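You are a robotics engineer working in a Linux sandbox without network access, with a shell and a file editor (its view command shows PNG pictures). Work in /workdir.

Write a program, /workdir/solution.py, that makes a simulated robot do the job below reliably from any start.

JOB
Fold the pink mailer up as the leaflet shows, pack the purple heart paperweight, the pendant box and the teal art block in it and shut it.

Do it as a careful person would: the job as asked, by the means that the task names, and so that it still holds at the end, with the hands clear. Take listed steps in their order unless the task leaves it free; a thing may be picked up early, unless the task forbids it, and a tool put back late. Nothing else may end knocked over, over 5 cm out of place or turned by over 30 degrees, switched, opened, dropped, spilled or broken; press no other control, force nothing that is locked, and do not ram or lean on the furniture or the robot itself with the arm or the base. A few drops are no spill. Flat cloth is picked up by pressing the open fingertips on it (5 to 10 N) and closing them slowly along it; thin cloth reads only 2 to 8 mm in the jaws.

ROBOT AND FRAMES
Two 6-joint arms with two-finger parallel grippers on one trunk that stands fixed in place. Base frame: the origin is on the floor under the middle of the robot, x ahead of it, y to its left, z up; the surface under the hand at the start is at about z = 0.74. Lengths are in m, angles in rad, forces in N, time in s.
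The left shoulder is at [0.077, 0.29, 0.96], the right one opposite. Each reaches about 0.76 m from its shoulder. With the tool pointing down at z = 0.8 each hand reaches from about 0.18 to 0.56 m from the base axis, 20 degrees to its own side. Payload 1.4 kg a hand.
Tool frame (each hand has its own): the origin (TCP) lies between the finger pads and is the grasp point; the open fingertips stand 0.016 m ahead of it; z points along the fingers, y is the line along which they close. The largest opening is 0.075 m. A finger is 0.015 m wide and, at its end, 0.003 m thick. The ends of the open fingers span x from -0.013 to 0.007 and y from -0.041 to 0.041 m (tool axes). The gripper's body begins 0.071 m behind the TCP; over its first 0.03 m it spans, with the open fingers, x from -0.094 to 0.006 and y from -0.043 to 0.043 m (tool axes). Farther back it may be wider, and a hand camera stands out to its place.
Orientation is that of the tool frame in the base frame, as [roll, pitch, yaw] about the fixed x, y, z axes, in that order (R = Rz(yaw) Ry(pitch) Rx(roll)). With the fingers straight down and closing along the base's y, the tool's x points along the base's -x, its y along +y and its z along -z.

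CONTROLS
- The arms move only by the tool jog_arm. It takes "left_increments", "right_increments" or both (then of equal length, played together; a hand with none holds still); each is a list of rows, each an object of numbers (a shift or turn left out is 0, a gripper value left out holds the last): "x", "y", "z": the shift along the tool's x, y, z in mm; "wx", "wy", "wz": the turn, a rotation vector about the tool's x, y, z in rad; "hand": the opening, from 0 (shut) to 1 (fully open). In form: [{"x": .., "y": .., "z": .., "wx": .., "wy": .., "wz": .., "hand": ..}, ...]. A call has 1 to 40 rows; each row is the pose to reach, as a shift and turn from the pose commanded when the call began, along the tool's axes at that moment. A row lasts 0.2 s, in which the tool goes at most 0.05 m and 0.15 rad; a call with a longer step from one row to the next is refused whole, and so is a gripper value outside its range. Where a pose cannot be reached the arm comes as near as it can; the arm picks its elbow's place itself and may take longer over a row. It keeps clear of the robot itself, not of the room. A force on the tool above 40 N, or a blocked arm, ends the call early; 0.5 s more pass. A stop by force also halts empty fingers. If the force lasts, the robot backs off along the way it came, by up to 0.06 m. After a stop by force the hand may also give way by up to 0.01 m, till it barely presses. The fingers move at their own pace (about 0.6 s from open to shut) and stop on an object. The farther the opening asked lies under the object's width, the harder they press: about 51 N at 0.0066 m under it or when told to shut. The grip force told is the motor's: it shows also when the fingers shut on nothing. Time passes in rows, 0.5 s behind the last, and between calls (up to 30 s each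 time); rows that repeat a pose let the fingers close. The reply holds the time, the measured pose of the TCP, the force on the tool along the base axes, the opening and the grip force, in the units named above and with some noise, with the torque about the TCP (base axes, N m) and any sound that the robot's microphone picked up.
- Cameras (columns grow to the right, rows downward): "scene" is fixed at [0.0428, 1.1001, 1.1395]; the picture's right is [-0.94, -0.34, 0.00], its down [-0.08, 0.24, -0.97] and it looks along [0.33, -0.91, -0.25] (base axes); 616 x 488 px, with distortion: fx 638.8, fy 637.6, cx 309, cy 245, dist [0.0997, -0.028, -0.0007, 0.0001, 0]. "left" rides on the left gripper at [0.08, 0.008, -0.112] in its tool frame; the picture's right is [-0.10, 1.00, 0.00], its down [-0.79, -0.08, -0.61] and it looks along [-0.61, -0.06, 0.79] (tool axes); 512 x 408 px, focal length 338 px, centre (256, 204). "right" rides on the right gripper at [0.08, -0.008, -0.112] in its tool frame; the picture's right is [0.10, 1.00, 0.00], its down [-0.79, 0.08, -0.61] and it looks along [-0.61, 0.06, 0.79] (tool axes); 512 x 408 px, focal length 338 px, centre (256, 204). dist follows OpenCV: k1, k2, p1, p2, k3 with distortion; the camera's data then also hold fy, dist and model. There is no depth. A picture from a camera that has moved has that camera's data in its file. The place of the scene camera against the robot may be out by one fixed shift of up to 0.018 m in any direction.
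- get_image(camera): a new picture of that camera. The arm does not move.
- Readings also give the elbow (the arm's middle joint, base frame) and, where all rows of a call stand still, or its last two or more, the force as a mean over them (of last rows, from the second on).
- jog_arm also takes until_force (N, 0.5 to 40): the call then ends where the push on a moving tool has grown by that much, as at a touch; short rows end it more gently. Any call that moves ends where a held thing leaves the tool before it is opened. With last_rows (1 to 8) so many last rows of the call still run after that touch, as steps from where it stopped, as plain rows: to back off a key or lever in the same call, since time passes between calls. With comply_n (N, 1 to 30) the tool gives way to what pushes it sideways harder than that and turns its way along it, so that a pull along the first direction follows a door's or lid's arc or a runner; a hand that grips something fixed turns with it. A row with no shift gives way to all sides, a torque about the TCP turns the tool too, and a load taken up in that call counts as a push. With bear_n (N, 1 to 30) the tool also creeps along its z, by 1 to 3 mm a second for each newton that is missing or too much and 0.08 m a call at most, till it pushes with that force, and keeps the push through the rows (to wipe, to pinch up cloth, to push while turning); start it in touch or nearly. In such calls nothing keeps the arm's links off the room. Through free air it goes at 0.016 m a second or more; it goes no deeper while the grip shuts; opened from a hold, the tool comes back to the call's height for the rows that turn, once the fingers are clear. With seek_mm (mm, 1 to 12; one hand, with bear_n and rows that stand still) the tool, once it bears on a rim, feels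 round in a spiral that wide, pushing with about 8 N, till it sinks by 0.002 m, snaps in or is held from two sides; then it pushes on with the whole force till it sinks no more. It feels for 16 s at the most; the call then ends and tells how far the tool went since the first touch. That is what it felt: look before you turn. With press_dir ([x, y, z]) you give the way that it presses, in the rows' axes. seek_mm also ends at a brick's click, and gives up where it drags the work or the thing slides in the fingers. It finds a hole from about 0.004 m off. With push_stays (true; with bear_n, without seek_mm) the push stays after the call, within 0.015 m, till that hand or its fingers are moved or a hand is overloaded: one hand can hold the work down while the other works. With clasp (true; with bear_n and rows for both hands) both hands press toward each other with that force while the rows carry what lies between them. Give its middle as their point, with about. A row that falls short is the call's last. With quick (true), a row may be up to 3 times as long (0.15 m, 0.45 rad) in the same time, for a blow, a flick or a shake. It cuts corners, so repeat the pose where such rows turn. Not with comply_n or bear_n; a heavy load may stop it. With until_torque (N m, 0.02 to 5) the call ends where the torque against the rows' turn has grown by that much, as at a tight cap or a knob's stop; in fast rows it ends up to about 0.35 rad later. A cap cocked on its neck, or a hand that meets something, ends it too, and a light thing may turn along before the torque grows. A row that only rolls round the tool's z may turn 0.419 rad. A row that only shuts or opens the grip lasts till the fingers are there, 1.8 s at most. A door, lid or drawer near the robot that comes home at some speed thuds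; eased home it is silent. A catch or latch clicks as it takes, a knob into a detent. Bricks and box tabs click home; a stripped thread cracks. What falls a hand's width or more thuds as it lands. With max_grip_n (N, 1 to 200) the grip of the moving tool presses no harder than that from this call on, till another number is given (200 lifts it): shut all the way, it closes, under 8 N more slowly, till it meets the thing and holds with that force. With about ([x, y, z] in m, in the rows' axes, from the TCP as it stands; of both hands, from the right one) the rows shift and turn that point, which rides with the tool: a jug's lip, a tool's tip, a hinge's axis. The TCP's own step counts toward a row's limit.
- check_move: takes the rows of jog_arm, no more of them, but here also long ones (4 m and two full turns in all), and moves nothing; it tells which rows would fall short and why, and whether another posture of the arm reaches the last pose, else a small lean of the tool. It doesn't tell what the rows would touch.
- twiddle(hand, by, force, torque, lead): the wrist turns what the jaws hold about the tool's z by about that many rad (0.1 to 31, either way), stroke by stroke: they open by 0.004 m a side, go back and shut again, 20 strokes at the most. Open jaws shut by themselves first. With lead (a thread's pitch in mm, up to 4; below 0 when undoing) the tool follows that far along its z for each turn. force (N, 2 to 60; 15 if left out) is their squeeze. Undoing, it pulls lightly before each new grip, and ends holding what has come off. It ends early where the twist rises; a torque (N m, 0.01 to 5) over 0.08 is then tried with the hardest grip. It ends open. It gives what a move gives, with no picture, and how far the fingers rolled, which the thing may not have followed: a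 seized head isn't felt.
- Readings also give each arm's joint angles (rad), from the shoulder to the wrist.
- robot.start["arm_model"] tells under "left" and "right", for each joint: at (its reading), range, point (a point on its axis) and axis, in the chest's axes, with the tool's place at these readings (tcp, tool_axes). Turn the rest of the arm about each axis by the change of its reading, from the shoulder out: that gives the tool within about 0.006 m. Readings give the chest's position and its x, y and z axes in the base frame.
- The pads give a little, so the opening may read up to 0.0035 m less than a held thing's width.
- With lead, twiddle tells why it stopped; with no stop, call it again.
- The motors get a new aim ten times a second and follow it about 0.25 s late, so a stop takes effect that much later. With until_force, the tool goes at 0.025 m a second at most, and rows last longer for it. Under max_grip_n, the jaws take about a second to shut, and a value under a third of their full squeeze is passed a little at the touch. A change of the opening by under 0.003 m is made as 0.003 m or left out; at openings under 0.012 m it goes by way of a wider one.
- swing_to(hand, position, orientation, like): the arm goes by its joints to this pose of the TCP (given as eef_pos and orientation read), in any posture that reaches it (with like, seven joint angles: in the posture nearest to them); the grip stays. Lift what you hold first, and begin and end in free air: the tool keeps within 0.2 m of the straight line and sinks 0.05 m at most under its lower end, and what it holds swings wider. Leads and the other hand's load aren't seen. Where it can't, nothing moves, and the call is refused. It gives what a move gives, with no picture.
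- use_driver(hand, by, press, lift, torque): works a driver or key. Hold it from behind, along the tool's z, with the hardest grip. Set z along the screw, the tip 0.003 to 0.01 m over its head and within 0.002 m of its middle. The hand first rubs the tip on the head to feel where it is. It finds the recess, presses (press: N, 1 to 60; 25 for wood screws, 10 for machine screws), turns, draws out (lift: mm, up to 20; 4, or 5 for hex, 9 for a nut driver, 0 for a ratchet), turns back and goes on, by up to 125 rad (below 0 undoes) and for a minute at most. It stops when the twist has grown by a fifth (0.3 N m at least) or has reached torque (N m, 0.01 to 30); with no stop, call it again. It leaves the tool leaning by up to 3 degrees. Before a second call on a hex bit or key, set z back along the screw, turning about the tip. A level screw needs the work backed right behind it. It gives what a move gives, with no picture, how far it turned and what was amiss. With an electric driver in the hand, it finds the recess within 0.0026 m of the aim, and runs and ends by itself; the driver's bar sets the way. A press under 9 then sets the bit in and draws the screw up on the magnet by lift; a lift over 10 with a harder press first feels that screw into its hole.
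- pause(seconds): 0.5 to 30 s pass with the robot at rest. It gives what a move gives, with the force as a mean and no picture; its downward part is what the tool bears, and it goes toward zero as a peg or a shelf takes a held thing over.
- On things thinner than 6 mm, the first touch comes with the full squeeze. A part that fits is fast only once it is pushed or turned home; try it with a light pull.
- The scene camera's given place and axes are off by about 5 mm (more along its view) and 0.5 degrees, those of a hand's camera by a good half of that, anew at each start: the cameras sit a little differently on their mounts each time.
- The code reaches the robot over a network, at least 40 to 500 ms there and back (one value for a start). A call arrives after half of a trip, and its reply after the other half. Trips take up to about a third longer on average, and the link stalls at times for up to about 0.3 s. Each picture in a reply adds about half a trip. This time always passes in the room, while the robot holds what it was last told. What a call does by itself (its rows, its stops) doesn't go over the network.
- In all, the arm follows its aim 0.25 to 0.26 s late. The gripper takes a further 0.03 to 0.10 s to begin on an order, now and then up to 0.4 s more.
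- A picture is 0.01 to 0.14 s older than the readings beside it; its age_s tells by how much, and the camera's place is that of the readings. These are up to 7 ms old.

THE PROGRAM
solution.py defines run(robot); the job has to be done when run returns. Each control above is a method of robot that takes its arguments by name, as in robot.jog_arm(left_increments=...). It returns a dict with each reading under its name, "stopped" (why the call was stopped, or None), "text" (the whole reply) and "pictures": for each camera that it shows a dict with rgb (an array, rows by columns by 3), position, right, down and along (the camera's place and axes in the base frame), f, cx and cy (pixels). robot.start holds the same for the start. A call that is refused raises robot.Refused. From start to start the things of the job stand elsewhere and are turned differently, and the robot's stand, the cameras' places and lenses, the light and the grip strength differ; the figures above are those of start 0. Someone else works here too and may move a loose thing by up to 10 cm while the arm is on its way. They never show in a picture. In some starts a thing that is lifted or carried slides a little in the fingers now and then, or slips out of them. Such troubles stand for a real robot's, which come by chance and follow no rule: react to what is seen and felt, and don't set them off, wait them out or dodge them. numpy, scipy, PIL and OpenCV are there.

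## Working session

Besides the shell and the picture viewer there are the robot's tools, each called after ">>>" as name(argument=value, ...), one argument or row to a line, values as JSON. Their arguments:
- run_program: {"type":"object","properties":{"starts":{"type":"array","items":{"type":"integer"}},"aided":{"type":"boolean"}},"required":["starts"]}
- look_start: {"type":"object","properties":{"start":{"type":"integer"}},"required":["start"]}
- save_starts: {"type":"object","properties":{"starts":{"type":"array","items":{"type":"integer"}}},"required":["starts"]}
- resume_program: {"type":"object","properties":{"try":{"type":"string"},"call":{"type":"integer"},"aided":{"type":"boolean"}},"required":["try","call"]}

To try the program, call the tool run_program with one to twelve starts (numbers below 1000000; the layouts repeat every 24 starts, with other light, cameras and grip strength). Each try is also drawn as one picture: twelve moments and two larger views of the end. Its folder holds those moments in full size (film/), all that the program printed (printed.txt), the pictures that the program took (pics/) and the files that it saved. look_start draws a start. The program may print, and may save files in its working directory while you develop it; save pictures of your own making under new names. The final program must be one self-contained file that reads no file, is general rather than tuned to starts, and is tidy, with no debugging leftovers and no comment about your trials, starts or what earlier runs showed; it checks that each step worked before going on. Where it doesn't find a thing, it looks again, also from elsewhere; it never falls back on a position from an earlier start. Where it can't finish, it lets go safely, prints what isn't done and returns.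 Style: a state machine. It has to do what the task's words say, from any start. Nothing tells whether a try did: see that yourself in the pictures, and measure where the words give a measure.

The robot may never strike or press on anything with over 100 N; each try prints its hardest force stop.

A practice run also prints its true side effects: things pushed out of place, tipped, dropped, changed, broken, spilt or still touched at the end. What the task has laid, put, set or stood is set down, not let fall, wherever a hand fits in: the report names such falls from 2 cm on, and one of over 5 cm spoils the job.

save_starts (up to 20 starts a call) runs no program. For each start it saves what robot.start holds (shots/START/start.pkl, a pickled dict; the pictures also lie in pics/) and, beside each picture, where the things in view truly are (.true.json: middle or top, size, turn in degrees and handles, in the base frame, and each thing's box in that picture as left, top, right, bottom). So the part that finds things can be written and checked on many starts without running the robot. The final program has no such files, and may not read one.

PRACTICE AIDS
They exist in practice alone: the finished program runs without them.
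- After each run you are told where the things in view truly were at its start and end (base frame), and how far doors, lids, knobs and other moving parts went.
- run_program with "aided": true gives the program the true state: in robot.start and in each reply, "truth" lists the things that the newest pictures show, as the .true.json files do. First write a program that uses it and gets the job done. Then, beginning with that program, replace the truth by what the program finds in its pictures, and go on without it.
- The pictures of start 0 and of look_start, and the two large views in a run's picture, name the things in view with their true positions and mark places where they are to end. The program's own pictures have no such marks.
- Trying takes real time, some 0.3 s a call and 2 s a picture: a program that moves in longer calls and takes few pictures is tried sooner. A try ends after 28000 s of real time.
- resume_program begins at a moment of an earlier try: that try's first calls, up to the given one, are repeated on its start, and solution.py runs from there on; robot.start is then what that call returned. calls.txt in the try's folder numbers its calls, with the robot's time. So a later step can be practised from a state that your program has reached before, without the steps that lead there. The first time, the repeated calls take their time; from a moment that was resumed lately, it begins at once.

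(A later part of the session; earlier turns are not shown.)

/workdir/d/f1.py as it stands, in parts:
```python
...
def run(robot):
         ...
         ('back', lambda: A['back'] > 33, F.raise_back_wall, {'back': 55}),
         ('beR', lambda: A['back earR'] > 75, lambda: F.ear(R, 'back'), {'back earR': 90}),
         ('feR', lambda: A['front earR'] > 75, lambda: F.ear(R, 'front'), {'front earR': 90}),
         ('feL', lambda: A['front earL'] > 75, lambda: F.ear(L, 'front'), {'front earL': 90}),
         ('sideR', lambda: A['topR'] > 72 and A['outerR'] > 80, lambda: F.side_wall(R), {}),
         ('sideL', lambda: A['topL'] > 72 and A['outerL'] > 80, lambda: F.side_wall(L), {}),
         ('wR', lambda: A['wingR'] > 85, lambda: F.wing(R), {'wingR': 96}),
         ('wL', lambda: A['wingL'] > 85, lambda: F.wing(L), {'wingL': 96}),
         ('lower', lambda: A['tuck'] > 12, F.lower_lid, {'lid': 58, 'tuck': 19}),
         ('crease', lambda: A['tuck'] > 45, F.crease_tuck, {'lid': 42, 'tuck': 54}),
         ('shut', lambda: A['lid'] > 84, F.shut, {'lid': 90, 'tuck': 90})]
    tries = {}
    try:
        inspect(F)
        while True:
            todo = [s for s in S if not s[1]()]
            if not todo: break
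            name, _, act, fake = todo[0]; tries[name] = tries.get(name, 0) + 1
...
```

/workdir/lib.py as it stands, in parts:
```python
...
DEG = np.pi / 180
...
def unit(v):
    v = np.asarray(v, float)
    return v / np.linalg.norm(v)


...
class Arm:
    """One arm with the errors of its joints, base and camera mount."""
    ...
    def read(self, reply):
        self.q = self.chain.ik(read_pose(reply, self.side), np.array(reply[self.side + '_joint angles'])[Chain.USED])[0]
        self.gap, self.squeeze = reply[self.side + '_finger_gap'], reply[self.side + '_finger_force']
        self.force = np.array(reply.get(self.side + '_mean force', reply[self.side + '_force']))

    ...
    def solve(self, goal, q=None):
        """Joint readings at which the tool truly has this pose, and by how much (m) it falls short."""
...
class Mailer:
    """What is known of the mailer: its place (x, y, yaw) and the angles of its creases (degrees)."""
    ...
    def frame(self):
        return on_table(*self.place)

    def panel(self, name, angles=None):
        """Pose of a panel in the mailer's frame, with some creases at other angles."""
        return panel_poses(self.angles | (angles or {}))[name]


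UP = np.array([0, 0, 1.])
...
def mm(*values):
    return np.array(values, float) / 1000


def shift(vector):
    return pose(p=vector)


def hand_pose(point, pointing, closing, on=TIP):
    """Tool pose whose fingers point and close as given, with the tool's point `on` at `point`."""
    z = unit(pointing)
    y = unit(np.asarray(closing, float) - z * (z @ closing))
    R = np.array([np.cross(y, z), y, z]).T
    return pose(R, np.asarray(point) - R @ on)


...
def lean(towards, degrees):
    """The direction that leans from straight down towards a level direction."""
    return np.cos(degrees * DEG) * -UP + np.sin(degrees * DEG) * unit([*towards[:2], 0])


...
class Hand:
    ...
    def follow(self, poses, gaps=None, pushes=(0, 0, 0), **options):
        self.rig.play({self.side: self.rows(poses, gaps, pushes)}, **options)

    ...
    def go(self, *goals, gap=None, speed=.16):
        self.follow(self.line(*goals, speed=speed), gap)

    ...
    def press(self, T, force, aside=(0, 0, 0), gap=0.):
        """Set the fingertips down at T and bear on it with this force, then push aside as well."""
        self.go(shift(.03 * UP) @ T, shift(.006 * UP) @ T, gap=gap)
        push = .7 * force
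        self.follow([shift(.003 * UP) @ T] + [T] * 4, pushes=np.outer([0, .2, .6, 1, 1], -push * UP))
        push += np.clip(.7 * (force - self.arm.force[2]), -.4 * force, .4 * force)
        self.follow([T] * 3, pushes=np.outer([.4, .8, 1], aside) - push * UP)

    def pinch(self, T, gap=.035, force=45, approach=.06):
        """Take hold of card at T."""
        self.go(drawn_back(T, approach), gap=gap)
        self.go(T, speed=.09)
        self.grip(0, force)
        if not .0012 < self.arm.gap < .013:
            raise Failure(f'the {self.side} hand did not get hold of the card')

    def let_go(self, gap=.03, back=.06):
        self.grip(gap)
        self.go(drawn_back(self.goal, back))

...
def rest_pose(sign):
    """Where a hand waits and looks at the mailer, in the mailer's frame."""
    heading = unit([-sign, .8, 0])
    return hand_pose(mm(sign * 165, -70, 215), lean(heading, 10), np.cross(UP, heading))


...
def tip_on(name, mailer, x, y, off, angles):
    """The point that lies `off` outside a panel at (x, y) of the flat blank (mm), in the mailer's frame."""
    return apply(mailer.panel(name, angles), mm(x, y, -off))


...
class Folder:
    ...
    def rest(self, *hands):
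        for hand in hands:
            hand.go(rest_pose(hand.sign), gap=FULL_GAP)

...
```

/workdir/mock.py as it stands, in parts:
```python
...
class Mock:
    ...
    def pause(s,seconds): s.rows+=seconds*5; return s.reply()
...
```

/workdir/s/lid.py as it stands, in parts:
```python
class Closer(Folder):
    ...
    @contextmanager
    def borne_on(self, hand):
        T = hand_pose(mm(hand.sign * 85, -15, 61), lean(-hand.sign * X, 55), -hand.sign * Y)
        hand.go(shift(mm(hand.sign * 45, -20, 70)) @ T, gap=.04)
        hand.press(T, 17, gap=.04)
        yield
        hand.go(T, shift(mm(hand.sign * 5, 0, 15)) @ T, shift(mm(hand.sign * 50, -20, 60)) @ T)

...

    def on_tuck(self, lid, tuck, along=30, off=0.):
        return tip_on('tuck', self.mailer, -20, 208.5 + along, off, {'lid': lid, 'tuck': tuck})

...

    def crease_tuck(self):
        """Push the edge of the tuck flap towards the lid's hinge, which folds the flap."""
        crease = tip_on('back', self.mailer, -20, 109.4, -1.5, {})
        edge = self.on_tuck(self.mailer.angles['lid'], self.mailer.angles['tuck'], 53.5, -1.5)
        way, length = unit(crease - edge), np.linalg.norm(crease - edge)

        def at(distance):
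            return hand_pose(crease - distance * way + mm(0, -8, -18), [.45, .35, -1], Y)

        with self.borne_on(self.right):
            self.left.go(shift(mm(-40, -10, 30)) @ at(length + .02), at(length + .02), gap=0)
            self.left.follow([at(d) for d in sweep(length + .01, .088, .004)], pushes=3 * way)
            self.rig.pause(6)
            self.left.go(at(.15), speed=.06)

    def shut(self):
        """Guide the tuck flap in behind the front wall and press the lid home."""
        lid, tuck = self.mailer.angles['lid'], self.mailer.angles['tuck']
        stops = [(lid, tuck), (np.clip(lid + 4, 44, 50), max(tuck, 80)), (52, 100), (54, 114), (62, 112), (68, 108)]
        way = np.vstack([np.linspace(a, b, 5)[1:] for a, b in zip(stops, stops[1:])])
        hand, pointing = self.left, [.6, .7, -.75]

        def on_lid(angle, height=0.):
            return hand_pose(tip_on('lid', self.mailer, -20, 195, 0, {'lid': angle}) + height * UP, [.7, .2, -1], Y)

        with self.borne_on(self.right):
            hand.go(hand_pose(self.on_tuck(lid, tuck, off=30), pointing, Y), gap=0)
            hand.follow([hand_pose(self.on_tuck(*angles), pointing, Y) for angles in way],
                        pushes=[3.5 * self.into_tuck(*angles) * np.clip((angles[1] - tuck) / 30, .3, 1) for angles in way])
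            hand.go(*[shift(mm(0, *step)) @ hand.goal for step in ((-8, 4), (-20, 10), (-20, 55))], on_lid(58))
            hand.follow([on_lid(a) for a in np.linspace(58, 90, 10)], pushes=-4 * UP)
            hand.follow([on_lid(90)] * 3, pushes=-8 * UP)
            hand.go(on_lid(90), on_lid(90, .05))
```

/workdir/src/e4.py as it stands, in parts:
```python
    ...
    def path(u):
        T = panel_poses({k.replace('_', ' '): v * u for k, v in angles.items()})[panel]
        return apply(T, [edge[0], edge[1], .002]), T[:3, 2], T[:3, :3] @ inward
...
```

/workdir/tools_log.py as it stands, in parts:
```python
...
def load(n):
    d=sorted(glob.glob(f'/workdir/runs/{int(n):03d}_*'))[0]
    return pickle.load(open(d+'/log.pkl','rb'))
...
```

View /workdir/tmp/m1.png

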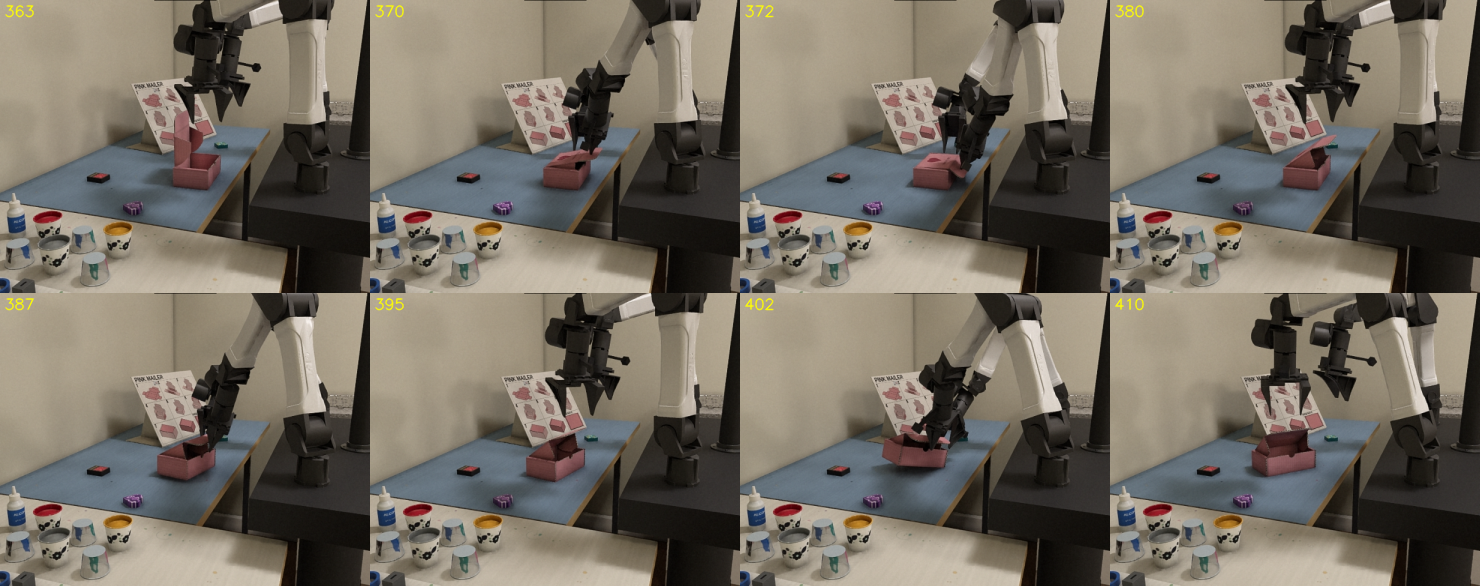

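```bash
cd /workdir; cat src/e17.py; ls runs | tail -26 | tr '\n' ' '; for r in 41 42 43 44; do echo == $r; cat runs/0${r}_*/printed.txt | cut -c1-170 | head -30; done
```

```text
def run(robot):
    rig, st = restore(robot); place = st['place']; ONLY[:] = 'lid tuck wL wR F'.split()
    try:
        rig.robot.get_image(camera='scene'); M0 = on_table(*place); place = true_place(rig, place); M = on_table(*place)
        f = Finger(rig, 'right', M0, lean(-X, 38), -Y, .04); f.follow([mm(85, -15, 61)] * 2); f.go(mm(95, -15, 80))
        press_roll(rig, 'right', M, 14)
        def P(p, u):
            z = [np.interp(u, [0, 1, 2], v) for v in ((1, .7, .6), (0, .2, .7), (-.55, -1, -.75))]
            return M @ hand_pose(p - mm(20, 0, 0), z, Y, (.0035, 0, .016))
        def go(ways, pushes=(0, 0, 0), tag=''):
            rig.play({'left': rig.rows('left', [P(*w) for w in ways], 0., np.asarray(pushes) @ M[:3, :3].T)}); tell(rig, M, tag, ['left'], ['scene'])
        rig.move('left', P(mm(-110, 50, 150), 0), P(mm(-90, 85, 180), 0), P(mm(0, 85, 190), 0), hand=0); tell(rig, M, 'behind', ['left'], ['scene'])
        go([(on_tuck(la, -8, 33, np.interp(la, [0, 60], [15, 1])), np.interp(la, [10, 80], [0, 1])) for la in np.linspace(0, 80, 14)], tag='down 80')
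        way = np.array([(80, -8, 1), (88, 0, 1), (87, 30, 1.2), (84, 58, 1.6), (80, 74, 1.9), (70, 89, 2), (60, 98, 2), (54, 105, 2), (54, 114, 2), (62, 112, 2), (67, 108, 2)], float)
        for a, b in zip(way[:-1], way[1:]):
            W = np.linspace(a, b, 4)[1:]
            push = [3.5 * unit(on_tuck(la, tu, off=-1) - on_tuck(la, tu)) * np.clip(tu / 30, .3, 1) for la, tu, _ in W]
            go([(on_tuck(la, tu), t) for la, tu, t in W], push, str(b))
        p = on_tuck(67, 108); go([(p + mm(0, -k, k / 2), 2) for k in (0, 8, 20)], tag='off'); mark(rig, 'tucked', place=place)
        def on_lid(la): return apply(panel_poses({'back': 90, 'lid': la})['lid'], mm(0, 195, 0))
        rig.move('left', P(p + mm(0, -20, 50), 1.6), P(on_lid(58), 1))
        go([(on_lid(la), 1) for la in np.linspace(58, 90, 10)], [0, 0, -4], 'shut')
        go([(on_lid(90), 1)] * 3, [0, 0, -8], 'pressed'); rig.move('left', P(on_lid(90) + .05 * UP, 1)); tell(rig, M, 'free', [], ['scene', 'left'])
        rig.robot.pause(seconds=20); tell(rig, M, 'later', [], ['scene', 'left'])
    finally:
        rig.robot.save()
040_start0 041_start0 042_start0 043_start0 044_start0 045_start0 046_start0 047_start0 048_start0 049_start0 050_start0 051_start0 052_start0 053_start0 054_start0 055_start0 056_start0 057_start0 058_start0 059_start0 060_start0 061_start0 062_start0 063_start0 064_start0 065_start0 == 41
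356 open  r:[76.8 -9.  28.7] d[-2.2  2.1  1.3] P[ 0.4 -0.4  0.2] g22.7 iR=90.9 oR=88.3 tR=69.7 M=[456, 4, 741],-95,t0
   STOP 357 stopped in row 4 (right hand): the held thing left the tool; the commanded pose is now the measured one
358 gap 10.5 F0.1  r:[83.3 -9.1 28.1] d[0. 0. 0.] P[0. 0. 0.] g10.5 iR=108.9 oR=89.8 tR=69.7 M=[456, 4, 742],-95,t0
360    down F2.3  r:[ 82.6 -12.1   9.5] d[-5.   7.   6.7] P[ 0.2  0.  -3.9] g10.9 iR=107.7 oR=89.8 tR=70.4 M=[456, 3, 741],-95,t0
362 open  r:[ 78.6 -12.4  25.8] d[-0.4 -1.3 -1.7] P[ 0.4 -0.5  2.3] g23.1 iR=108.0 oR=89.8 tR=69.9 M=[456, 3, 741],-95,t0
364 gap 9.5 F5.5  r:[ 83.3 -11.9  26.6] d[ 0.3 -0.7 -0.9] P[ 0.1 -0.1  0.8] g9.2 iR=110.2 oR=90.0 tR=69.9 M=[456, 4, 742],-95,t0
   SOUND 365 heard: click
366    down F6.9  r:[83.3 -9.3 12.2] d[-4.4  9.9  9.4] P[-0.4  0.1 -6. ] g9.2 iR=94.6 oR=89.6 tR=85.9 M=[456, 4, 741],-95,t0
370 released  iR=94.5 oR=89.5 tR=84.7 M=[455, 4, 741],-95,t0
MARK rolled 370
== 42
[415.5  -5.  -88.4]
MARK box 375
379 press  l:[-82.5 -15.4  64. ] d[20.2  9.8 19.4] P[ -0.1   0.1 -11.4] g39.9 B=89.3 M=[404, -2, 741],-88,t0
384 wing pinched  r:[101.8  51.3 119.2] d[-0.6 -0.2  1. ] P[ 0.1  0.  -0.2] g2.3  M=[404, -2, 741],-88,t0
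387 wing 115  r:[ 67.6  27.8 120.2] d[-1.5  0.5  2. ] P[ 0.4  1.1 -1.4] g2.3 wR=106.5 tuck=-15.8 M=[404, -2, 741],-88,t0
391 wing free  r:[105.8   2.6 141.9] d[-0.2  1.5  0.7] P[ 1.  -1.3  1.3] g22.3 B=88.9 wR=56.5 M=[404, -2, 741],-88,t0
393 ready  r:[115.6  39.7 106.2] d[ 1.  -1.3  0.3] P[-1.4  0.4 -0.9] g36.3 wR=56.5 M=[404, -2, 741],-88,t0
396 pushed  r:[ 50.3  38.3 104.2] d[ 2.8 -2.7 -1.7] P[-2.4  0.9 -1. ] g36.3 wR=132.5 M=[405, -2, 742],-88,t1
399 squeezed  r:[ 49.4  47.8 104.3] d[ 1.9  0.8 -1.6] P[-0.8 -0.2  0. ] g6.3 wR=172.0 tuck=-14.0 M=[405, -2, 742],-88,t1
403 free  r:[126.3  41.1 111. ] d[1.8 0.1 0.2] P[-2.3  0.3 -1.3] g36.3 wR=96.0 M=[405, -3, 741],-88,t0
409 press  r:[ 84.5 -16.1  62.1] d[-18.    8.8  17.4] P[ -0.1   0.1 -10.8] g40.1 wR=98.5 M=[406, -2, 741],-88,t0
414 wing pinched  l:[-102.1   52.6  118.3] d[0.3 1.  0. ] P[-0.1 -0.2  0. ] g2.3 wR=99.2 M=[406, -1, 742],-88,t0
417 wing 115  l:[-71.6  26.8 118.6] d[-2.4 -0.5  0.4] P[ 0.4  0.7 -0.7] g2.3 wL=106.6 wR=97.6 tuck=-15.4 M=[404, -1, 742],-87,t0
421 wing free  l:[-106.6    4.2  142.4] d[-0.5  3.   1.2] P[-1.2 -2.9  2.6] g22.3 B=89.9 wL=56.4 wR=96.3 M=[405, -1, 742],-87,t0
423 ready  l:[-116.4   40.9  105.1] d[-1.8 -0.1 -0.8] P[ 1.5  0.1 -0.7] g36.3 wL=56.4 wR=96.3 M=[405, -1, 742],-87,t0
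426 pushed  l:[-49.1  38.6 106.1] d[-1.6 -2.4  0.2] P[ 2.2  0.7 -1.5] g36.3 wL=133.2 wR=101.6 M=[406, -1, 744],-88,t2
429 squeezed  l:[-47.9  48.5 106. ] d[-0.3  1.5  0.1] P[ 0.5 -0.2 -0.3] g6.1 wL=172.0 wR=105.1 tuck=-13.7 M=[405, 0, 745],-87,t2
433 free  l:[-125.3   40.8  108.6] d[-0.7 -0.2 -2.3] P[-0.2 -0.   1. ] g36.1 wL=96.4 wR=96.0 M=[405, 0, 742],-87,t0
MARK wings 433
== 43
440 press  r:[ 82.1 -15.9  64.6] d[-26.7   8.9  31.3] P[  0.8   0.1 -12.6] g40.3 F=89.6 wL=96.4 wR=96.0 M=[405, 0, 741],-87,t0
442 behind  l:[-18.8  83.3 192.7] d[ 0.5 -1.7  1.4] P[ 0.6  0.4 -0.7] g0.4 F=89.6 wL=96.4 wR=96.0 tuck=-15.4 M=[405, 1, 741],-87,t0
444 down 80  l:[-16.4 -72.3  95. ] d[2.4 4.4 5. ] P[ 1.2  0.  -3.4] g0.4 F=89.6 wL=96.4 lid=76.6 wR=95.9 tuck=-5.9 M=[405, 1, 741],-87,t0
446 [88.  0.  1.]  l:[-16.9 -77.3  69.9] d[4.  4.9 5.5] P[ 1.1  0.  -3.8] g0.4 F=89.6 wL=96.4 lid=87.8 wR=95.9 tuck=-6.2 M=[405, 1, 741],-87,t0
448 [87.  30.   1.2]  l:[-17.9 -75.2  55.6] d[6.3 0.8 7. ] P[ 2.7  2.8 -8.5] g0.4 F=90.6 wL=96.4 lid=87.1 wR=95.9 tuck=23.8 M=[405, 1, 741],-87,t0
450 [84.  58.   1.6]  l:[-18.4 -69.7  47.3] d[ 3.9 -6.9  0.8] P[ 3.2  6.3 -8.7] g0.2 F=91.4 wL=96.4 lid=86.4 wR=95.9 tuck=45.5 M=[405, 1, 741],-87,t0
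452 [80.  74.   1.9]  l:[-18.8 -66.7  46.1] d[  2.7 -11.2  -5.5] P[ 1.5  6.2 -4.6] g0.2 F=91.3 wL=96.3 lid=86.1 wR=95.9 tuck=48.8 M=[407, 1, 741],-88,t0
454 [70. 89.  2.]  l:[-20.8 -52.3  63.9] d[ 0.4 -4.1 -4. ] P[-0.9 -0.   1.9] g0.6 F=90.8 wL=96.3 lid=85.7 wR=95.9 tuck=24.8 M=[415, 2, 741],-92,t0
456 [60. 98.  2.]  l:[-20.2 -43.1  82.7] d[ 1.1 -1.6 -0.9] P[-0.3  0.2  0.2] g0.6 F=90.8 wL=96.3 lid=78.2 wR=95.9 tuck=21.1 M=[415, 2, 741],-92,t0
458 [ 54. 105.   2.]  l:[-20.3 -33.7  93.2] d[1.  1.4 0.8] P[-1.  -2.1  1.9] g0.4 F=90.8 wL=96.3 lid=73.1 wR=95.9 tuck=19.6 M=[415, 2, 741],-92,t0
460 [ 54. 114.   2.]  l:[-20.7 -27.7  94.4] d[-0.5  0.8  1.5] P[ 1.1  1.7 -2.2] g0.4 F=90.8 wL=96.3 lid=72.0 wR=95.9 tuck=18.8 M=[415, 2, 741],-92,t0
462 [ 62. 112.   2.]  l:[-19.6 -32.1  82.7] d[-0.2 -0.6  0.9] P[ 1.8  3.5 -3.7] g0.4 F=90.7 wL=96.3 lid=79.0 wR=95.9 tuck=18.8 M=[415, 2, 741],-92,t0
464 [ 67. 108.   2.]  l:[-19.4 -33.4  75.7] d[-0.2  1.1  1.5] P[ 0.9  1.3 -1.6] g0.4 F=90.7 wL=96.3 lid=83.2 wR=95.9 tuck=18.8 M=[415, 2, 741],-92,t0
466 off  l:[-16.5 -61.   79.3] d[2.3 3.1 3. ] P[-1.6 -2.6  2.1] g0.4 F=90.7 wL=96.3 lid=78.7 wR=95.8 tuck=18.8 M=[415, 2, 741],-92,t0
MARK tucked 466
469 shut  l:[-24.3 -35.3  65.1] d[ 2.3  5.  10.8] P[  5.5   2.2 -13.1] g0.4 F=90.6 wL=96.3 lid=88.1 wR=95.8 tuck=9.3 M=[416, 2, 741],-92,t0
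471 pressed  l:[-24.  -34.   64.3] d[10.5 12.8 17.1] P[  4.3   1.5 -14.4] g0.2 F=90.9 wL=96.3 lid=88.6 wR=95.8 tuck=5.4 M=[416, 2, 741],-92,t0
474 free  F=90.8 wL=96.3 lid=63.7 wR=95.8 tuck=12.3 M=[416, 2, 741],-92,t0
477 later  F=90.6 wL=96.3 lid=63.0 wR=95.8 tuck=12.3 M=[416, 3, 741],-92,t0
== 44
474 press  r:[ 82.7 -18.8  62.8] d[-38.7  13.2  41.6] P[  1.9   0.3 -16.7] g40.3 F=90.6 lid=51.6 tuck=18.7 M=[416, 3, 741],-92,t0
475 start  F=90.6 lid=51.6 tuck=18.7 M=[416, 3, 741],-92,t0
MARK bent 475
478 r 0.135  l:[-20.  -76.5 111.3] d[ -1.1 -12.3  -5.1] P[ 0.2  2.8 -1. ] g0.2 F=90.6 lid=52.6 tuck=36.1 M=[416, 3, 741],-92,t0
480 r 0.12  l:[-20.1 -71.9 101.6] d[ -1.3 -20.4  -6.9] P[ 0.   4.8 -2.2] g0.0 F=90.6 lid=52.1 tuck=52.3 M=[416, 3, 741],-92,t0
482 r 0.105  l:[-20.4 -55.3  94.9] d[ -1.5 -16.7  -5.7] P[ 0.2  4.  -2.1] g0.2 F=90.6 lid=44.1 tuck=80.3 M=[417, 3, 741],-92,t0
484 r 0.088  l:[-20.7 -37.3  88. ] d[ -1.8 -13.2  -3.7] P[ 0.7  3.6 -3. ] g0.2 F=90.6 lid=38.8 tuck=103.6 M=[417, 3, 741],-92,t0
486 back  l:[-16.3 -84.1 121.4] d[ 2.3  0.9 -0.5] P[-0.9 -0.8  1.9] g0.4 F=90.6 lid=42.4 tuck=53.6 M=[417, 3, 741],-92,t0
MARK creased 486
489 [46.4 80. ]  l:[-20.4 -49.5 107.8] d[ 3.  -3.7 -0.6] P[ 0.3  2.5 -2.1] g0.4 F=90.6 lid=52.7 tuck=71.5 M=[417, 4, 741],-92,t0
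491 [ 52. 100.]  l:[-20.8 -44.7  93.5] d[ 0.9 -8.5 -5.1] P[ 1.9  5.8 -4.5] g0.2 F=90.6 lid=56.6 tuck=92.4 M=[417, 4, 741],-93,t0
493 [ 54. 114.]  l:[-20.9 -38.5  87.7] d[ -1.  -11.4  -9.2] P[ 1.7  5.5 -3.1] g0.2 F=90.6 lid=58.6 tuck=106.6 M=[418, 4, 741],-93,t0
495 [ 62. 112.]  l:[-21.  -39.4  77.9] d[-1.8 -9.2 -8.1] P[ 1.8  4.9 -2.7] g0.4 F=90.6 lid=64.4 tuck=108.8 M=[418, 4, 741],-93,t0
497 [ 68. 108.]  l:[-20.9 -41.1  69.9] d[-2.  -7.9 -7. ] P[ 1.5  4.3 -2.5] g0.4 F=90.6 lid=69.3 tuck=107.8 M=[418, 4, 741],-93,t0
499 off  l:[-17.2 -63.1  77.2] d[ 1.6  0.9 -0.5] P[-2.9 -4.7  5.7] g0.4 F=90.1 lid=70.7 tuck=101.4 M=[418, 4, 741],-93,t0
MARK tucked 499
502 shut  l:[-24.4 -38.5  59.4] d[1.3 2.1 4.9] P[ 2.3  1.  -5.9] g0.6 F=89.2 lid=91.5 tuck=88.0 M=[418, 4, 741],-93,t0
504 pressed  l:[-24.2 -37.7  59.1] d[ 8.5  9.5 11.5] P[ 1.2  0.4 -7.4] g0.6 F=89.2 lid=91.5 tuck=88.0 M=[418, 4, 741],-93,t0
507 free  F=89.2 lid=91.5 tuck=88.1 M=[418, 4, 741],-93,t0
510 later  F=89.3 lid=91.5 tuck=88.1 M=[418, 4, 742],-93,t0
```

```bash
cd /workdir; cat mock.py; cat mk.py
```

```text
# kinematic dry run of a RESUME build: reach errors, arm clearance, gripper-panel clearance
import sys, pickle, base64, runpy, numpy as np, os
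os.chdir('/workdir/tmp')
G=runpy.run_path('/workdir/solution.py'); globals().update({k:G[k] for k in ('Chain','pose','rot','Rot','SIDES','read_pose','DEG')})
class Refused(Exception): pass
sys.path.insert(0,'/workdir'); import geo
gl=G['run'].__globals__; LOG=[]
init=gl['Log'].__init__
def init2(self,*a): init(self,*a); LOG.append(self)
gl['Log'].__init__=init2
def where():
    f=sys._getframe(1); n=[]
    while f:
        if f.f_code.co_filename.endswith('solution.py') and f.f_code.co_name not in gl['HIDE']: n.append(f.f_code.co_name)
        f=f.f_back
    return '.'.join(n[::-1])
class Mock:
    Refused=Refused
    def __init__(s):
        m=pickle.loads(base64.b64decode(G['RESUME'])); s.start=m['start']
        s.ch={a:Chain(s.start,a) for a in SIDES}; s.q={a:m['arms'][a]['aim_q'].copy() for a in SIDES}; s.hand={a:m['arms'][a]['hand'] for a in SIDES}
        s.arms={a:geo.Arm(s.start,a) for a in SIDES}
        for a in SIDES: s.arms[a].error=m['arms'][a]['error']
        s.T={a:s.ch[a].fk(s.q[a]) for a in SIDES}; s.rows=0; s.worst={}
    def check(s,moved):
        P={a:geo.arm_points(s.arms[a],s.q[a],s.hand[a]*.075) for a in SIDES}
        d=geo.arm_clear(*P.values()); W=s.worst
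        if d[0]<.022: W[f'arms {d[1]}-{d[2]}']=min(W.get(f'arms {d[1]}-{d[2]}',99),round(d[0]*1e3))
        M=LOG[0].mailer
        for a in moved:
            m=geo.margins(s.arms[a],s.q[a])
            if m.min()<4: k=f'{a} j{m.argmin()+1}'; W[k]=min(W.get(k,99),round(m.min()))
            if M:
                for c in geo.panel_clear(*P[a],M.frame,M.angles,limit=.005):
                    k,v=c.split(':'); k=a[0]+' '+k; W[k]=min(W.get(k,99),int(v))
    def reply(s):
        if s.worst: print('  !',where(),s.worst); s.worst={}
        r=dict(text='',stopped=None,pictures={},truth=[],clock=s.rows*.2)
        for a in SIDES:
            T=s.T[a]; r[a+'_eef_pos']=T[:3,3]; r[a+'_orientation']=Rot.from_matrix(T[:3,:3]).as_euler('xyz'); r[a+'_joint angles']=np.insert(s.q[a],2,0)
            r[a+'_finger_force']=0; r[a+'_finger_gap']=max(s.hand[a]*.075,.007); r[a+'_force']=[0,0,0]
        return r
    def jog_arm(s,left_increments=None,right_increments=None,**k):
        R={a:r for a,r in (('left',left_increments),('right',right_increments)) if r}; T0=dict(s.T); n=len(next(iter(R.values()))); s.rows+=n
        for i in range(n):
            for a in R:
                w=R[a][i]; T=T0[a]@pose(rot([w['wx'],w['wy'],w['wz']]),np.array([w['x'],w['y'],w['z']])/1e3)
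                d=np.linalg.inv(s.T[a])@T; ang=np.linalg.norm(Rot.from_matrix(d[:3,:3]).as_rotvec())
                if np.linalg.norm(d[:3,3])>.05 or ang>.15: print('!!! LONG ROW',where(),a,np.round(d[:3,3],3),round(ang,2))
                q,e1,e2=s.ch[a].ik(T,s.q[a])
                if e1>.001 or e2>.01: print('!!! SHORT',where(),a,round(e1,4),round(e2,3),np.round(q/DEG))
                if np.abs(q-s.q[a]).max()>.4: print('!!! JUMP',where(),a,np.round((q-s.q[a])/DEG))
                s.q[a]=q; s.T[a]=T; s.hand[a]=w['hand']
            if i%2==0 or i==n-1: s.check(R)
        return s.reply()
    def swing_to(s,hand,position,orientation,like):
        q0=s.q[hand]; q1=np.array(like)[Chain.USED]
        for u in np.linspace(0,1,8): s.q[hand]=q0+u*(q1-q0); s.check([hand])
        s.T[hand]=s.ch[hand].fk(s.q[hand]); s.rows+=12; return s.reply()
    def pause(s,seconds): s.rows+=seconds*5; return s.reply()
    def get_image(s,camera): return dict(text='',stopped=None,pictures={})
gl['Rig'].look=lambda self,side: None
gl['MOCK']=True
if len(sys.argv)<2: gl['Arm'].give=lambda self,q,push: 0*q
else: Mock.check=lambda s,m: None; gl['Arm'].loaded=lambda self: self.goal
m=Mock(); G['run'](m); print('time',m.rows*.2,'calls',LOG[0].n)
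#!/usr/bin/env python3
# mk.py exp [run mark]   |  mk.py final
import sys, glob, pickle, base64, os
ORDER=['kin','arm','card','hand','vision','calib','track','items','rest','fold','lid','pack','job']
s=''.join(open(f'/workdir/s/{p}.py').read() for p in ORDER if os.path.exists(f'/workdir/s/{p}.py'))
open('/workdir/lib.py','w').write(s)
if sys.argv[1]=='lib': sys.exit()
if sys.argv[1]!='final':
    s+=open('/workdir/d/dev0.py').read()
    if len(sys.argv)>2:
        r=sys.argv[2]; d=sorted(glob.glob(f'/workdir/runs/{int(r):03d}_*' if r.isdigit() else f'/workdir/runs/{r}*'))[0]; m=pickle.load(open(d+'/marks.pkl','rb'))[sys.argv[3]]
        s+=f"\nRESUME = {base64.b64encode(pickle.dumps(m))!r}\n"; print('resume',os.path.basename(d),m['n'])
    else: s+="\nRESUME = None\n"
    s+=open(f'/workdir/d/{sys.argv[1]}.py').read()
compile(s,'solution.py','exec'); open('/workdir/solution.py','w').write(s)
```

```bash
cd /workdir
python3 - <<'E'
s=open('s/lid.py').read()
i=s.index("    def on_tuck")
s=s[:i]+'''    def crease_tuck(self):
        """Take the tuck flap by its edge and turn it forward with the wrist, while the lid leans back."""
        def at(angles):
            return self.mailer.panel('tuck', dict(zip(('lid', 'tuck'), angles))) @ hand_pose(
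                mm(-25, 238, 1.5), [np.cos(55 * DEG), -np.sin(55 * DEG), 0], -UP)

        first, most, last = (self.mailer.angles['lid'], self.mailer.angles['tuck']), (-16, 116), (-6, 70)
        with self.borne_on(self.right):
            self.left.pinch(at(first), .04, 30, .05)
            self.left.follow([at(angles) for angles in np.linspace(first, most, 18)])
            self.rig.pause(10)
            self.left.follow([at(angles) for angles in np.linspace(most, last, 7)])
            self.left.let_go(.024, .05)
            self.rest(self.left)

    def shut(self):
        """Draw the lid down by its tuck flap, guide the flap in behind the front wall and press the lid home."""
        def on_tuck(lid, tuck, off=0.):
            return tip_on('tuck', self.mailer, 5, 238.5, off, {'lid': lid, 'tuck': tuck})

        def at(lid, tuck, off=0.):
            return hand_pose(on_tuck(lid, tuck, off), [.65, np.interp(lid + tuck, [60, 165], [0, .7]), -.8], Y)

        def on_lid(angle, height=0.):
            return hand_pose(tip_on('lid', self.mailer, -15, 195, 0, {'lid': angle}) + height * UP, [.7, .2, -1], Y)

        hand, lid, tuck = self.left, self.mailer.angles['lid'], self.mailer.angles['tuck']
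        stops = [(lid, tuck), (np.clip(lid + 4, 30, 48), tuck + 6), (48, max(tuck + 8, 88)), (50, 104), (52, 116), (61, 114), (69, 108)]
        way = np.vstack([np.linspace(a, b, 6)[1:] for a, b in zip(stops, stops[1:])])
        pushes = [unit(on_tuck(*angles, -1) - on_tuck(*angles)) * np.interp(angles[1] - tuck, [0, 25, 50], [1.5, 3.5, 4.5]) for angles in way]
        with self.borne_on(self.right, .065, -8):
            hand.go(at(lid, tuck, 40), at(lid, tuck, 6), gap=0)
            hand.follow([at(*angles) for angles in way], pushes=pushes)
            hand.go(*[shift(mm(0, *step)) @ hand.goal for step in ((-8, 4), (-20, 10), (-20, 55))], on_lid(58))
            hand.follow([on_lid(a) for a in np.linspace(58, 90, 10)], pushes=-4 * UP)
            hand.follow([on_lid(90)] * 3, pushes=-8 * UP)
            hand.go(on_lid(90), on_lid(90, .05))
'''
s=s.replace('''    def borne_on(self, hand):
        T = hand_pose(mm(hand.sign * 85, -15, 61), lean(-hand.sign * X, 55), -hand.sign * Y)
        hand.go(shift(mm(hand.sign * 45, -20, 70)) @ T, gap=.04)
        hand.press(T, 17, gap=.04)''','''    def borne_on(self, hand, gap=.04, y=-15):
        T = hand_pose(mm(hand.sign * 85, y, 61), lean(-hand.sign * X, 55), -hand.sign * Y)
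        hand.go(shift(mm(hand.sign * 45, -20, 70)) @ T, gap=gap)
        hand.press(T, 19, gap=gap)''')
open('s/lid.py','w').write(s)
s=open('d/f1.py').read()
s=s.replace("""         ('lower', lambda: A['tuck'] > 12, F.lower_lid, {'lid': 58, 'tuck': 19}),\n""","")
s=s.replace("{'lid': 42, 'tuck': 54}","{'lid': -4, 'tuck': 66}")
open('d/f1.py','w').write(s)
E
./py mk.py f1 65 lower1; ./py mock.py; ./py mock.py ff
```

```text
resume 065_start0 363
  ! crease_tuck.pinch.grip {'l tuck~finger': 0}
FAILED crease the left hand cannot reach [0.439 0.037 0.897]
  ! withdraw.free {'l tuck~finger': 0}
  ! shut {'l tuck~finger': 0}
  ! shut.go {'l tuck~palm': 2}
  ! shut {'l tuck~palm': 2}
  ! rest.go {'l tuck~finger': 0}
time 35.2 calls 396
FAILED crease the left hand cannot reach [0.439 0.037 0.897]
time 35.6 calls 396
```

```bash
cd /workdir; ./py mk.py lib; cat > tmp/t1.py <<'E'
import sys; sys.path.insert(0,'/workdir')
from lib import *
import pickle
np.set_printoptions(precision=0,suppress=True,linewidth=200)
st=pickle.load(open('/workdir/shots/0/start.pkl','rb'))
M=Mailer([.41,0,-90*DEG],{'back':90})
for side,h in (('left',-1),):
  arm=Arm(st,side)
  for cl in (-1,1):
    for phi in (25,35,45,55,70,90):
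      q=arm.solve(M.frame@rest_pose(h),arm.chain.at)[0]; out=[]
      for psi in range(0,125,10):
        lid=-16*psi/100
        T=M.frame@M.panel('tuck',{'lid':lid,'tuck':psi-lid})@hand_pose(mm(h*25,238,1.5),[-h*np.cos(phi*DEG),-np.sin(phi*DEG),0],cl*UP)
        q,s=arm.solve(T,q)
        if s>.003: break
        out.append((psi,q/DEG))
      print(cl,phi,[ (o[0],o[1]) for o in (out[:1]+out[-1:])], q/DEG)
E
./py tmp/t1.py
```

```text
-1 25 [(0, array([ 18.,  28.,  95.,  23.,  30., -53.])), (80, array([ 25.,  35., 145., -86.,  50., -84.]))] [ 25.  44. 144. -88.  50. -90.]
-1 35 [(0, array([ 21.,  29.,  86.,  37.,  40., -56.])), (80, array([ 31.,  33., 147., -85.,  66., -84.]))] [ 31.  44. 147. -88.  66. -90.]
-1 45 [(0, array([ 24.,  32.,  77.,  48.,  50., -58.])), (80, array([ 37.,  32., 147., -83.,  82., -84.]))] [ 37.  44. 147. -88.  82. -90.]
-1 55 [(0, array([ 27.,  36.,  66.,  59.,  59., -58.])), (80, array([ 43.,  32., 145., -80.,  98., -83.]))] [ 43.  44. 145. -88.  98. -90.]
-1 70 [(0, array([ 33.,  47.,  44.,  76.,  73., -56.])), (80, array([ 51.,  33., 138., -71., 120., -81.]))] [ 51.  46. 137. -88. 121. -90.]
-1 90 [] [ 39.  69.   4.  88.  90. -51.]
1 25 [(0, array([ 13.,  35., 103.,  16.,  28., 118.])), (90, array([ 14.,  48., 126., -86.,  39.,  90.]))] [ 14.  53. 124. -88.  39.  86.]
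1 35 [(0, array([ 14.,  33.,  97.,  30.,  37., 113.])), (80, array([ 17.,  40., 135., -79.,  51.,  94.]))] [ 17.  46. 134. -88.  52.  90.]
1 45 [(0, array([ 16.,  32.,  92.,  41.,  47., 112.])), (80, array([ 21.,  37., 141., -81.,  65.,  94.]))] [ 21.  45. 140. -88.  66.  90.]
1 55 [(0, array([ 18.,  32.,  85.,  50.,  57., 112.])), (80, array([ 26.,  34., 145., -82.,  80.,  94.]))] [ 26.  44. 145. -88.  81.  90.]
1 70 [(0, array([ 23.,  35.,  72.,  64.,  72., 114.])), (80, array([ 35.,  31., 148., -80., 104.,  96.]))] [ 35.  44. 148. -88. 105.  90.]
1 90 [] [ 30.  47.  46.  86.  90. 118.]
```

```bash
cd /workdir; sed -i 's/(-16, 116), (-6, 70)/(-38, 116), (4, 70)/; s/\[np.cos(55 \* DEG), -np.sin(55 \* DEG), 0\], -UP)/[np.cos(48 * DEG), -np.sin(48 * DEG), 0], -UP)/' s/lid.py; ./py mk.py f1 65 lower1; ./py mock.py; ./py mock.py ff
```

```text
resume 065_start0 363
  ! crease_tuck.pinch.grip {'l tuck~finger': 0}
  ! crease_tuck {'l tuck~finger': 0, 'l lid~finger': 0, 'l wingL~finger': 0}
  ! crease_tuck {'l lid~finger': 0, 'l tuck~finger': 0, 'l wingL~finger': 0}
  ! shut {'l tuck~finger': 0}
  ! shut.go {'l tuck~palm': 2}
  ! shut {'l tuck~palm': 2}
  ! rest.go {'l tuck~finger': 0}
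time 52.400000000000006 calls 402
time 52.800000000000004 calls 402
```

>>> resume_program(
  try="065_start0",
  call=363,
  aided=true,
)

```text
start 0: the program ran to its end; ended at 768 s after 64 calls; force stops 0; side effects: none; picture: runs/066_start0/film.png
truly, at the start (base frame, m): pink mailer middle [0.405, -0.06, 0.741], turned -68.0 degrees; purple heart paperweight middle [0.484, 0.293, 0.748], turned 101.0 degrees; pink mailer inside top [0.408, -0.058, 0.743], turned -68.0 degrees; pendant box middle [0.691, 0.121, 0.748], turned 87.0 degrees; teal art block middle [0.436, -0.408, 0.748], turned 35.0 degrees; pink mailer front wall middle [0.33, -0.089, 0.741], turned to 0.0 degrees (shut 90.0, open 0.0); pink mailer right front ear middle [0.371, -0.189, 0.741], turned to -0.0 degrees (shut 90.0, open 0.0); pink mailer left inner wall middle [0.337, 0.109, 0.741], turned to -0.0 degrees (shut 90.0, open 0.0); pink mailer left wall top middle [0.349, 0.08, 0.741], turned to -0.0 degrees (shut 90.0, open 0.0); pink mailer left outer wall middle [0.361, 0.05, 0.741], turned to -0.0 degrees (shut 90.0, open 0.0); pink mailer left front ear middle [0.291, 0.011, 0.741], turned to -0.0 degrees (shut 90.0, open 0.0); pink mailer right outer wall middle [0.448, -0.169, 0.741], turned to -0.0 degrees (shut 90.0, open 0.0); pink mailer right wall top middle [0.46, -0.199, 0.741], turned to -0.0 degrees (shut 90.0, open 0.0); pink mailer left back ear middle [0.438, 0.069, 0.741], turned to 0.0 degrees (shut 90.0, open 0.0); pink mailer right inner wall middle [0.472, -0.228, 0.741], turned to -0.0 degrees (shut 90.0, open 0.0); pink mailer back wall middle [0.479, -0.03, 0.741], turned to -0.0 degrees (shut 90.0, open 0.0)
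truly, at the end (base frame, m): pink mailer middle [0.476, 0.011, 0.741], turned -119.0 degrees; purple heart paperweight middle [0.484, 0.293, 0.748], turned 101.0 degrees; pink mailer inside top [0.48, 0.009, 0.743], turned -119.0 degrees; pendant box middle [0.691, 0.121, 0.748], turned 87.0 degrees; teal art block middle [0.436, -0.408, 0.748], turned 35.0 degrees; pink mailer right lid wing middle [0.454, -0.061, 0.838], turned to 98.5 degrees (shut 90.0, open 0.0); pink mailer tuck flap middle [0.467, 0.016, 0.892], turned to 67.2 degrees (shut 90.0, open 0.0); pink mailer right wall top middle [0.435, -0.064, 0.8], turned to 79.2 degrees (shut 90.0, open 0.0); pink mailer left lid wing middle [0.524, 0.069, 0.838], turned to 99.0 degrees (shut 90.0, open 0.0); pink mailer left wall top middle [0.517, 0.086, 0.8], turned to 83.4 degrees (shut 90.0, open 0.0); pink mailer right outer wall middle [0.434, -0.067, 0.771], turned to 89.6 degrees (shut 90.0, open 0.0); pink mailer right inner wall middle [0.437, -0.061, 0.773], turned to 100.0 degrees (shut 90.0, open 0.0); pink mailer left front ear middle [0.491, 0.1, 0.769], turned to 89.4 degrees (shut 90.0, open 0.0); pink mailer lid middle [0.506, -0.005, 0.846], turned to 22.5 degrees (shut 90.0, open 0.0); pink mailer left outer wall middle [0.519, 0.089, 0.771], turned to 89.5 degrees (shut 90.0, open 0.0); pink mailer left inner wall middle [0.515, 0.082, 0.772], turned to 95.8 degrees (shut 90.0, open 0.0)
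truly, parts that move: pink mailer front wall turns from 90 (shut) to 0 (open) degrees: 0 at the start, 0 to 89.6 on the way, 89.4 at the end; pink mailer right front ear turns from 90 (shut) to 0 (open) degrees: -0 at the start, -0 to -0 on the way, -0 at the end; pink mailer left inner wall turns from 90 (shut) to 0 (open) degrees: -0 at the start, -0 to 95.8 on the way, 95.8 at the end; pink mailer left wall top turns from 90 (shut) to 0 (open) degrees: -0 at the start, -0 to 84 on the way, 83.4 at the end; pink mailer left outer wall turns from 90 (shut) to 0 (open) degrees: -0 at the start, -0 to 90.4 on the way, 89.5 at the end; pink mailer left front ear turns from 90 (shut) to 0 (open) degrees: -0 at the start, -0 to 89.4 on the way, 89.4 at the end; pink mailer right outer wall turns from 90 (shut) to 0 (open) degrees: -0 at the start, -0 to 90.5 on the way, 89.6 at the end; pink mailer right wall top turns from 90 (shut) to 0 (open) degrees: -0 at the start, -0 to 79.7 on the way, 79.2 at the end
366 oL=90 tL=84 iL=96 beL=90 feL=89 B=90 F=90 wL=99 oR=90 beR=90 tR=79 iR=100 feR=89 wR=99 (0.4, 0.007, -87.0, 0)
389 oL=90 tL=84 iL=96 beL=90 feL=89 B=91 F=90 wL=99 oR=90 beR=90 tR=79 iR=100 feR=89 wR=99 tuck=65 (0.402, 0.009, -88.0, 0)
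408 oL=90 tL=84 iL=96 beL=90 feL=89 B=89 F=90 wL=99 lid=20 oR=90 beR=90 tR=79 iR=100 feR=89 wR=98 tuck=67 (0.437, 0.015, -103.0, 0)
427 oL=90 tL=83 iL=96 beL=90 feL=89 B=89 F=89 wL=99 lid=22 oR=90 beR=90 tR=79 iR=100 feR=89 wR=98 tuck=67 (0.476, 0.011, -119.0, 0)
```

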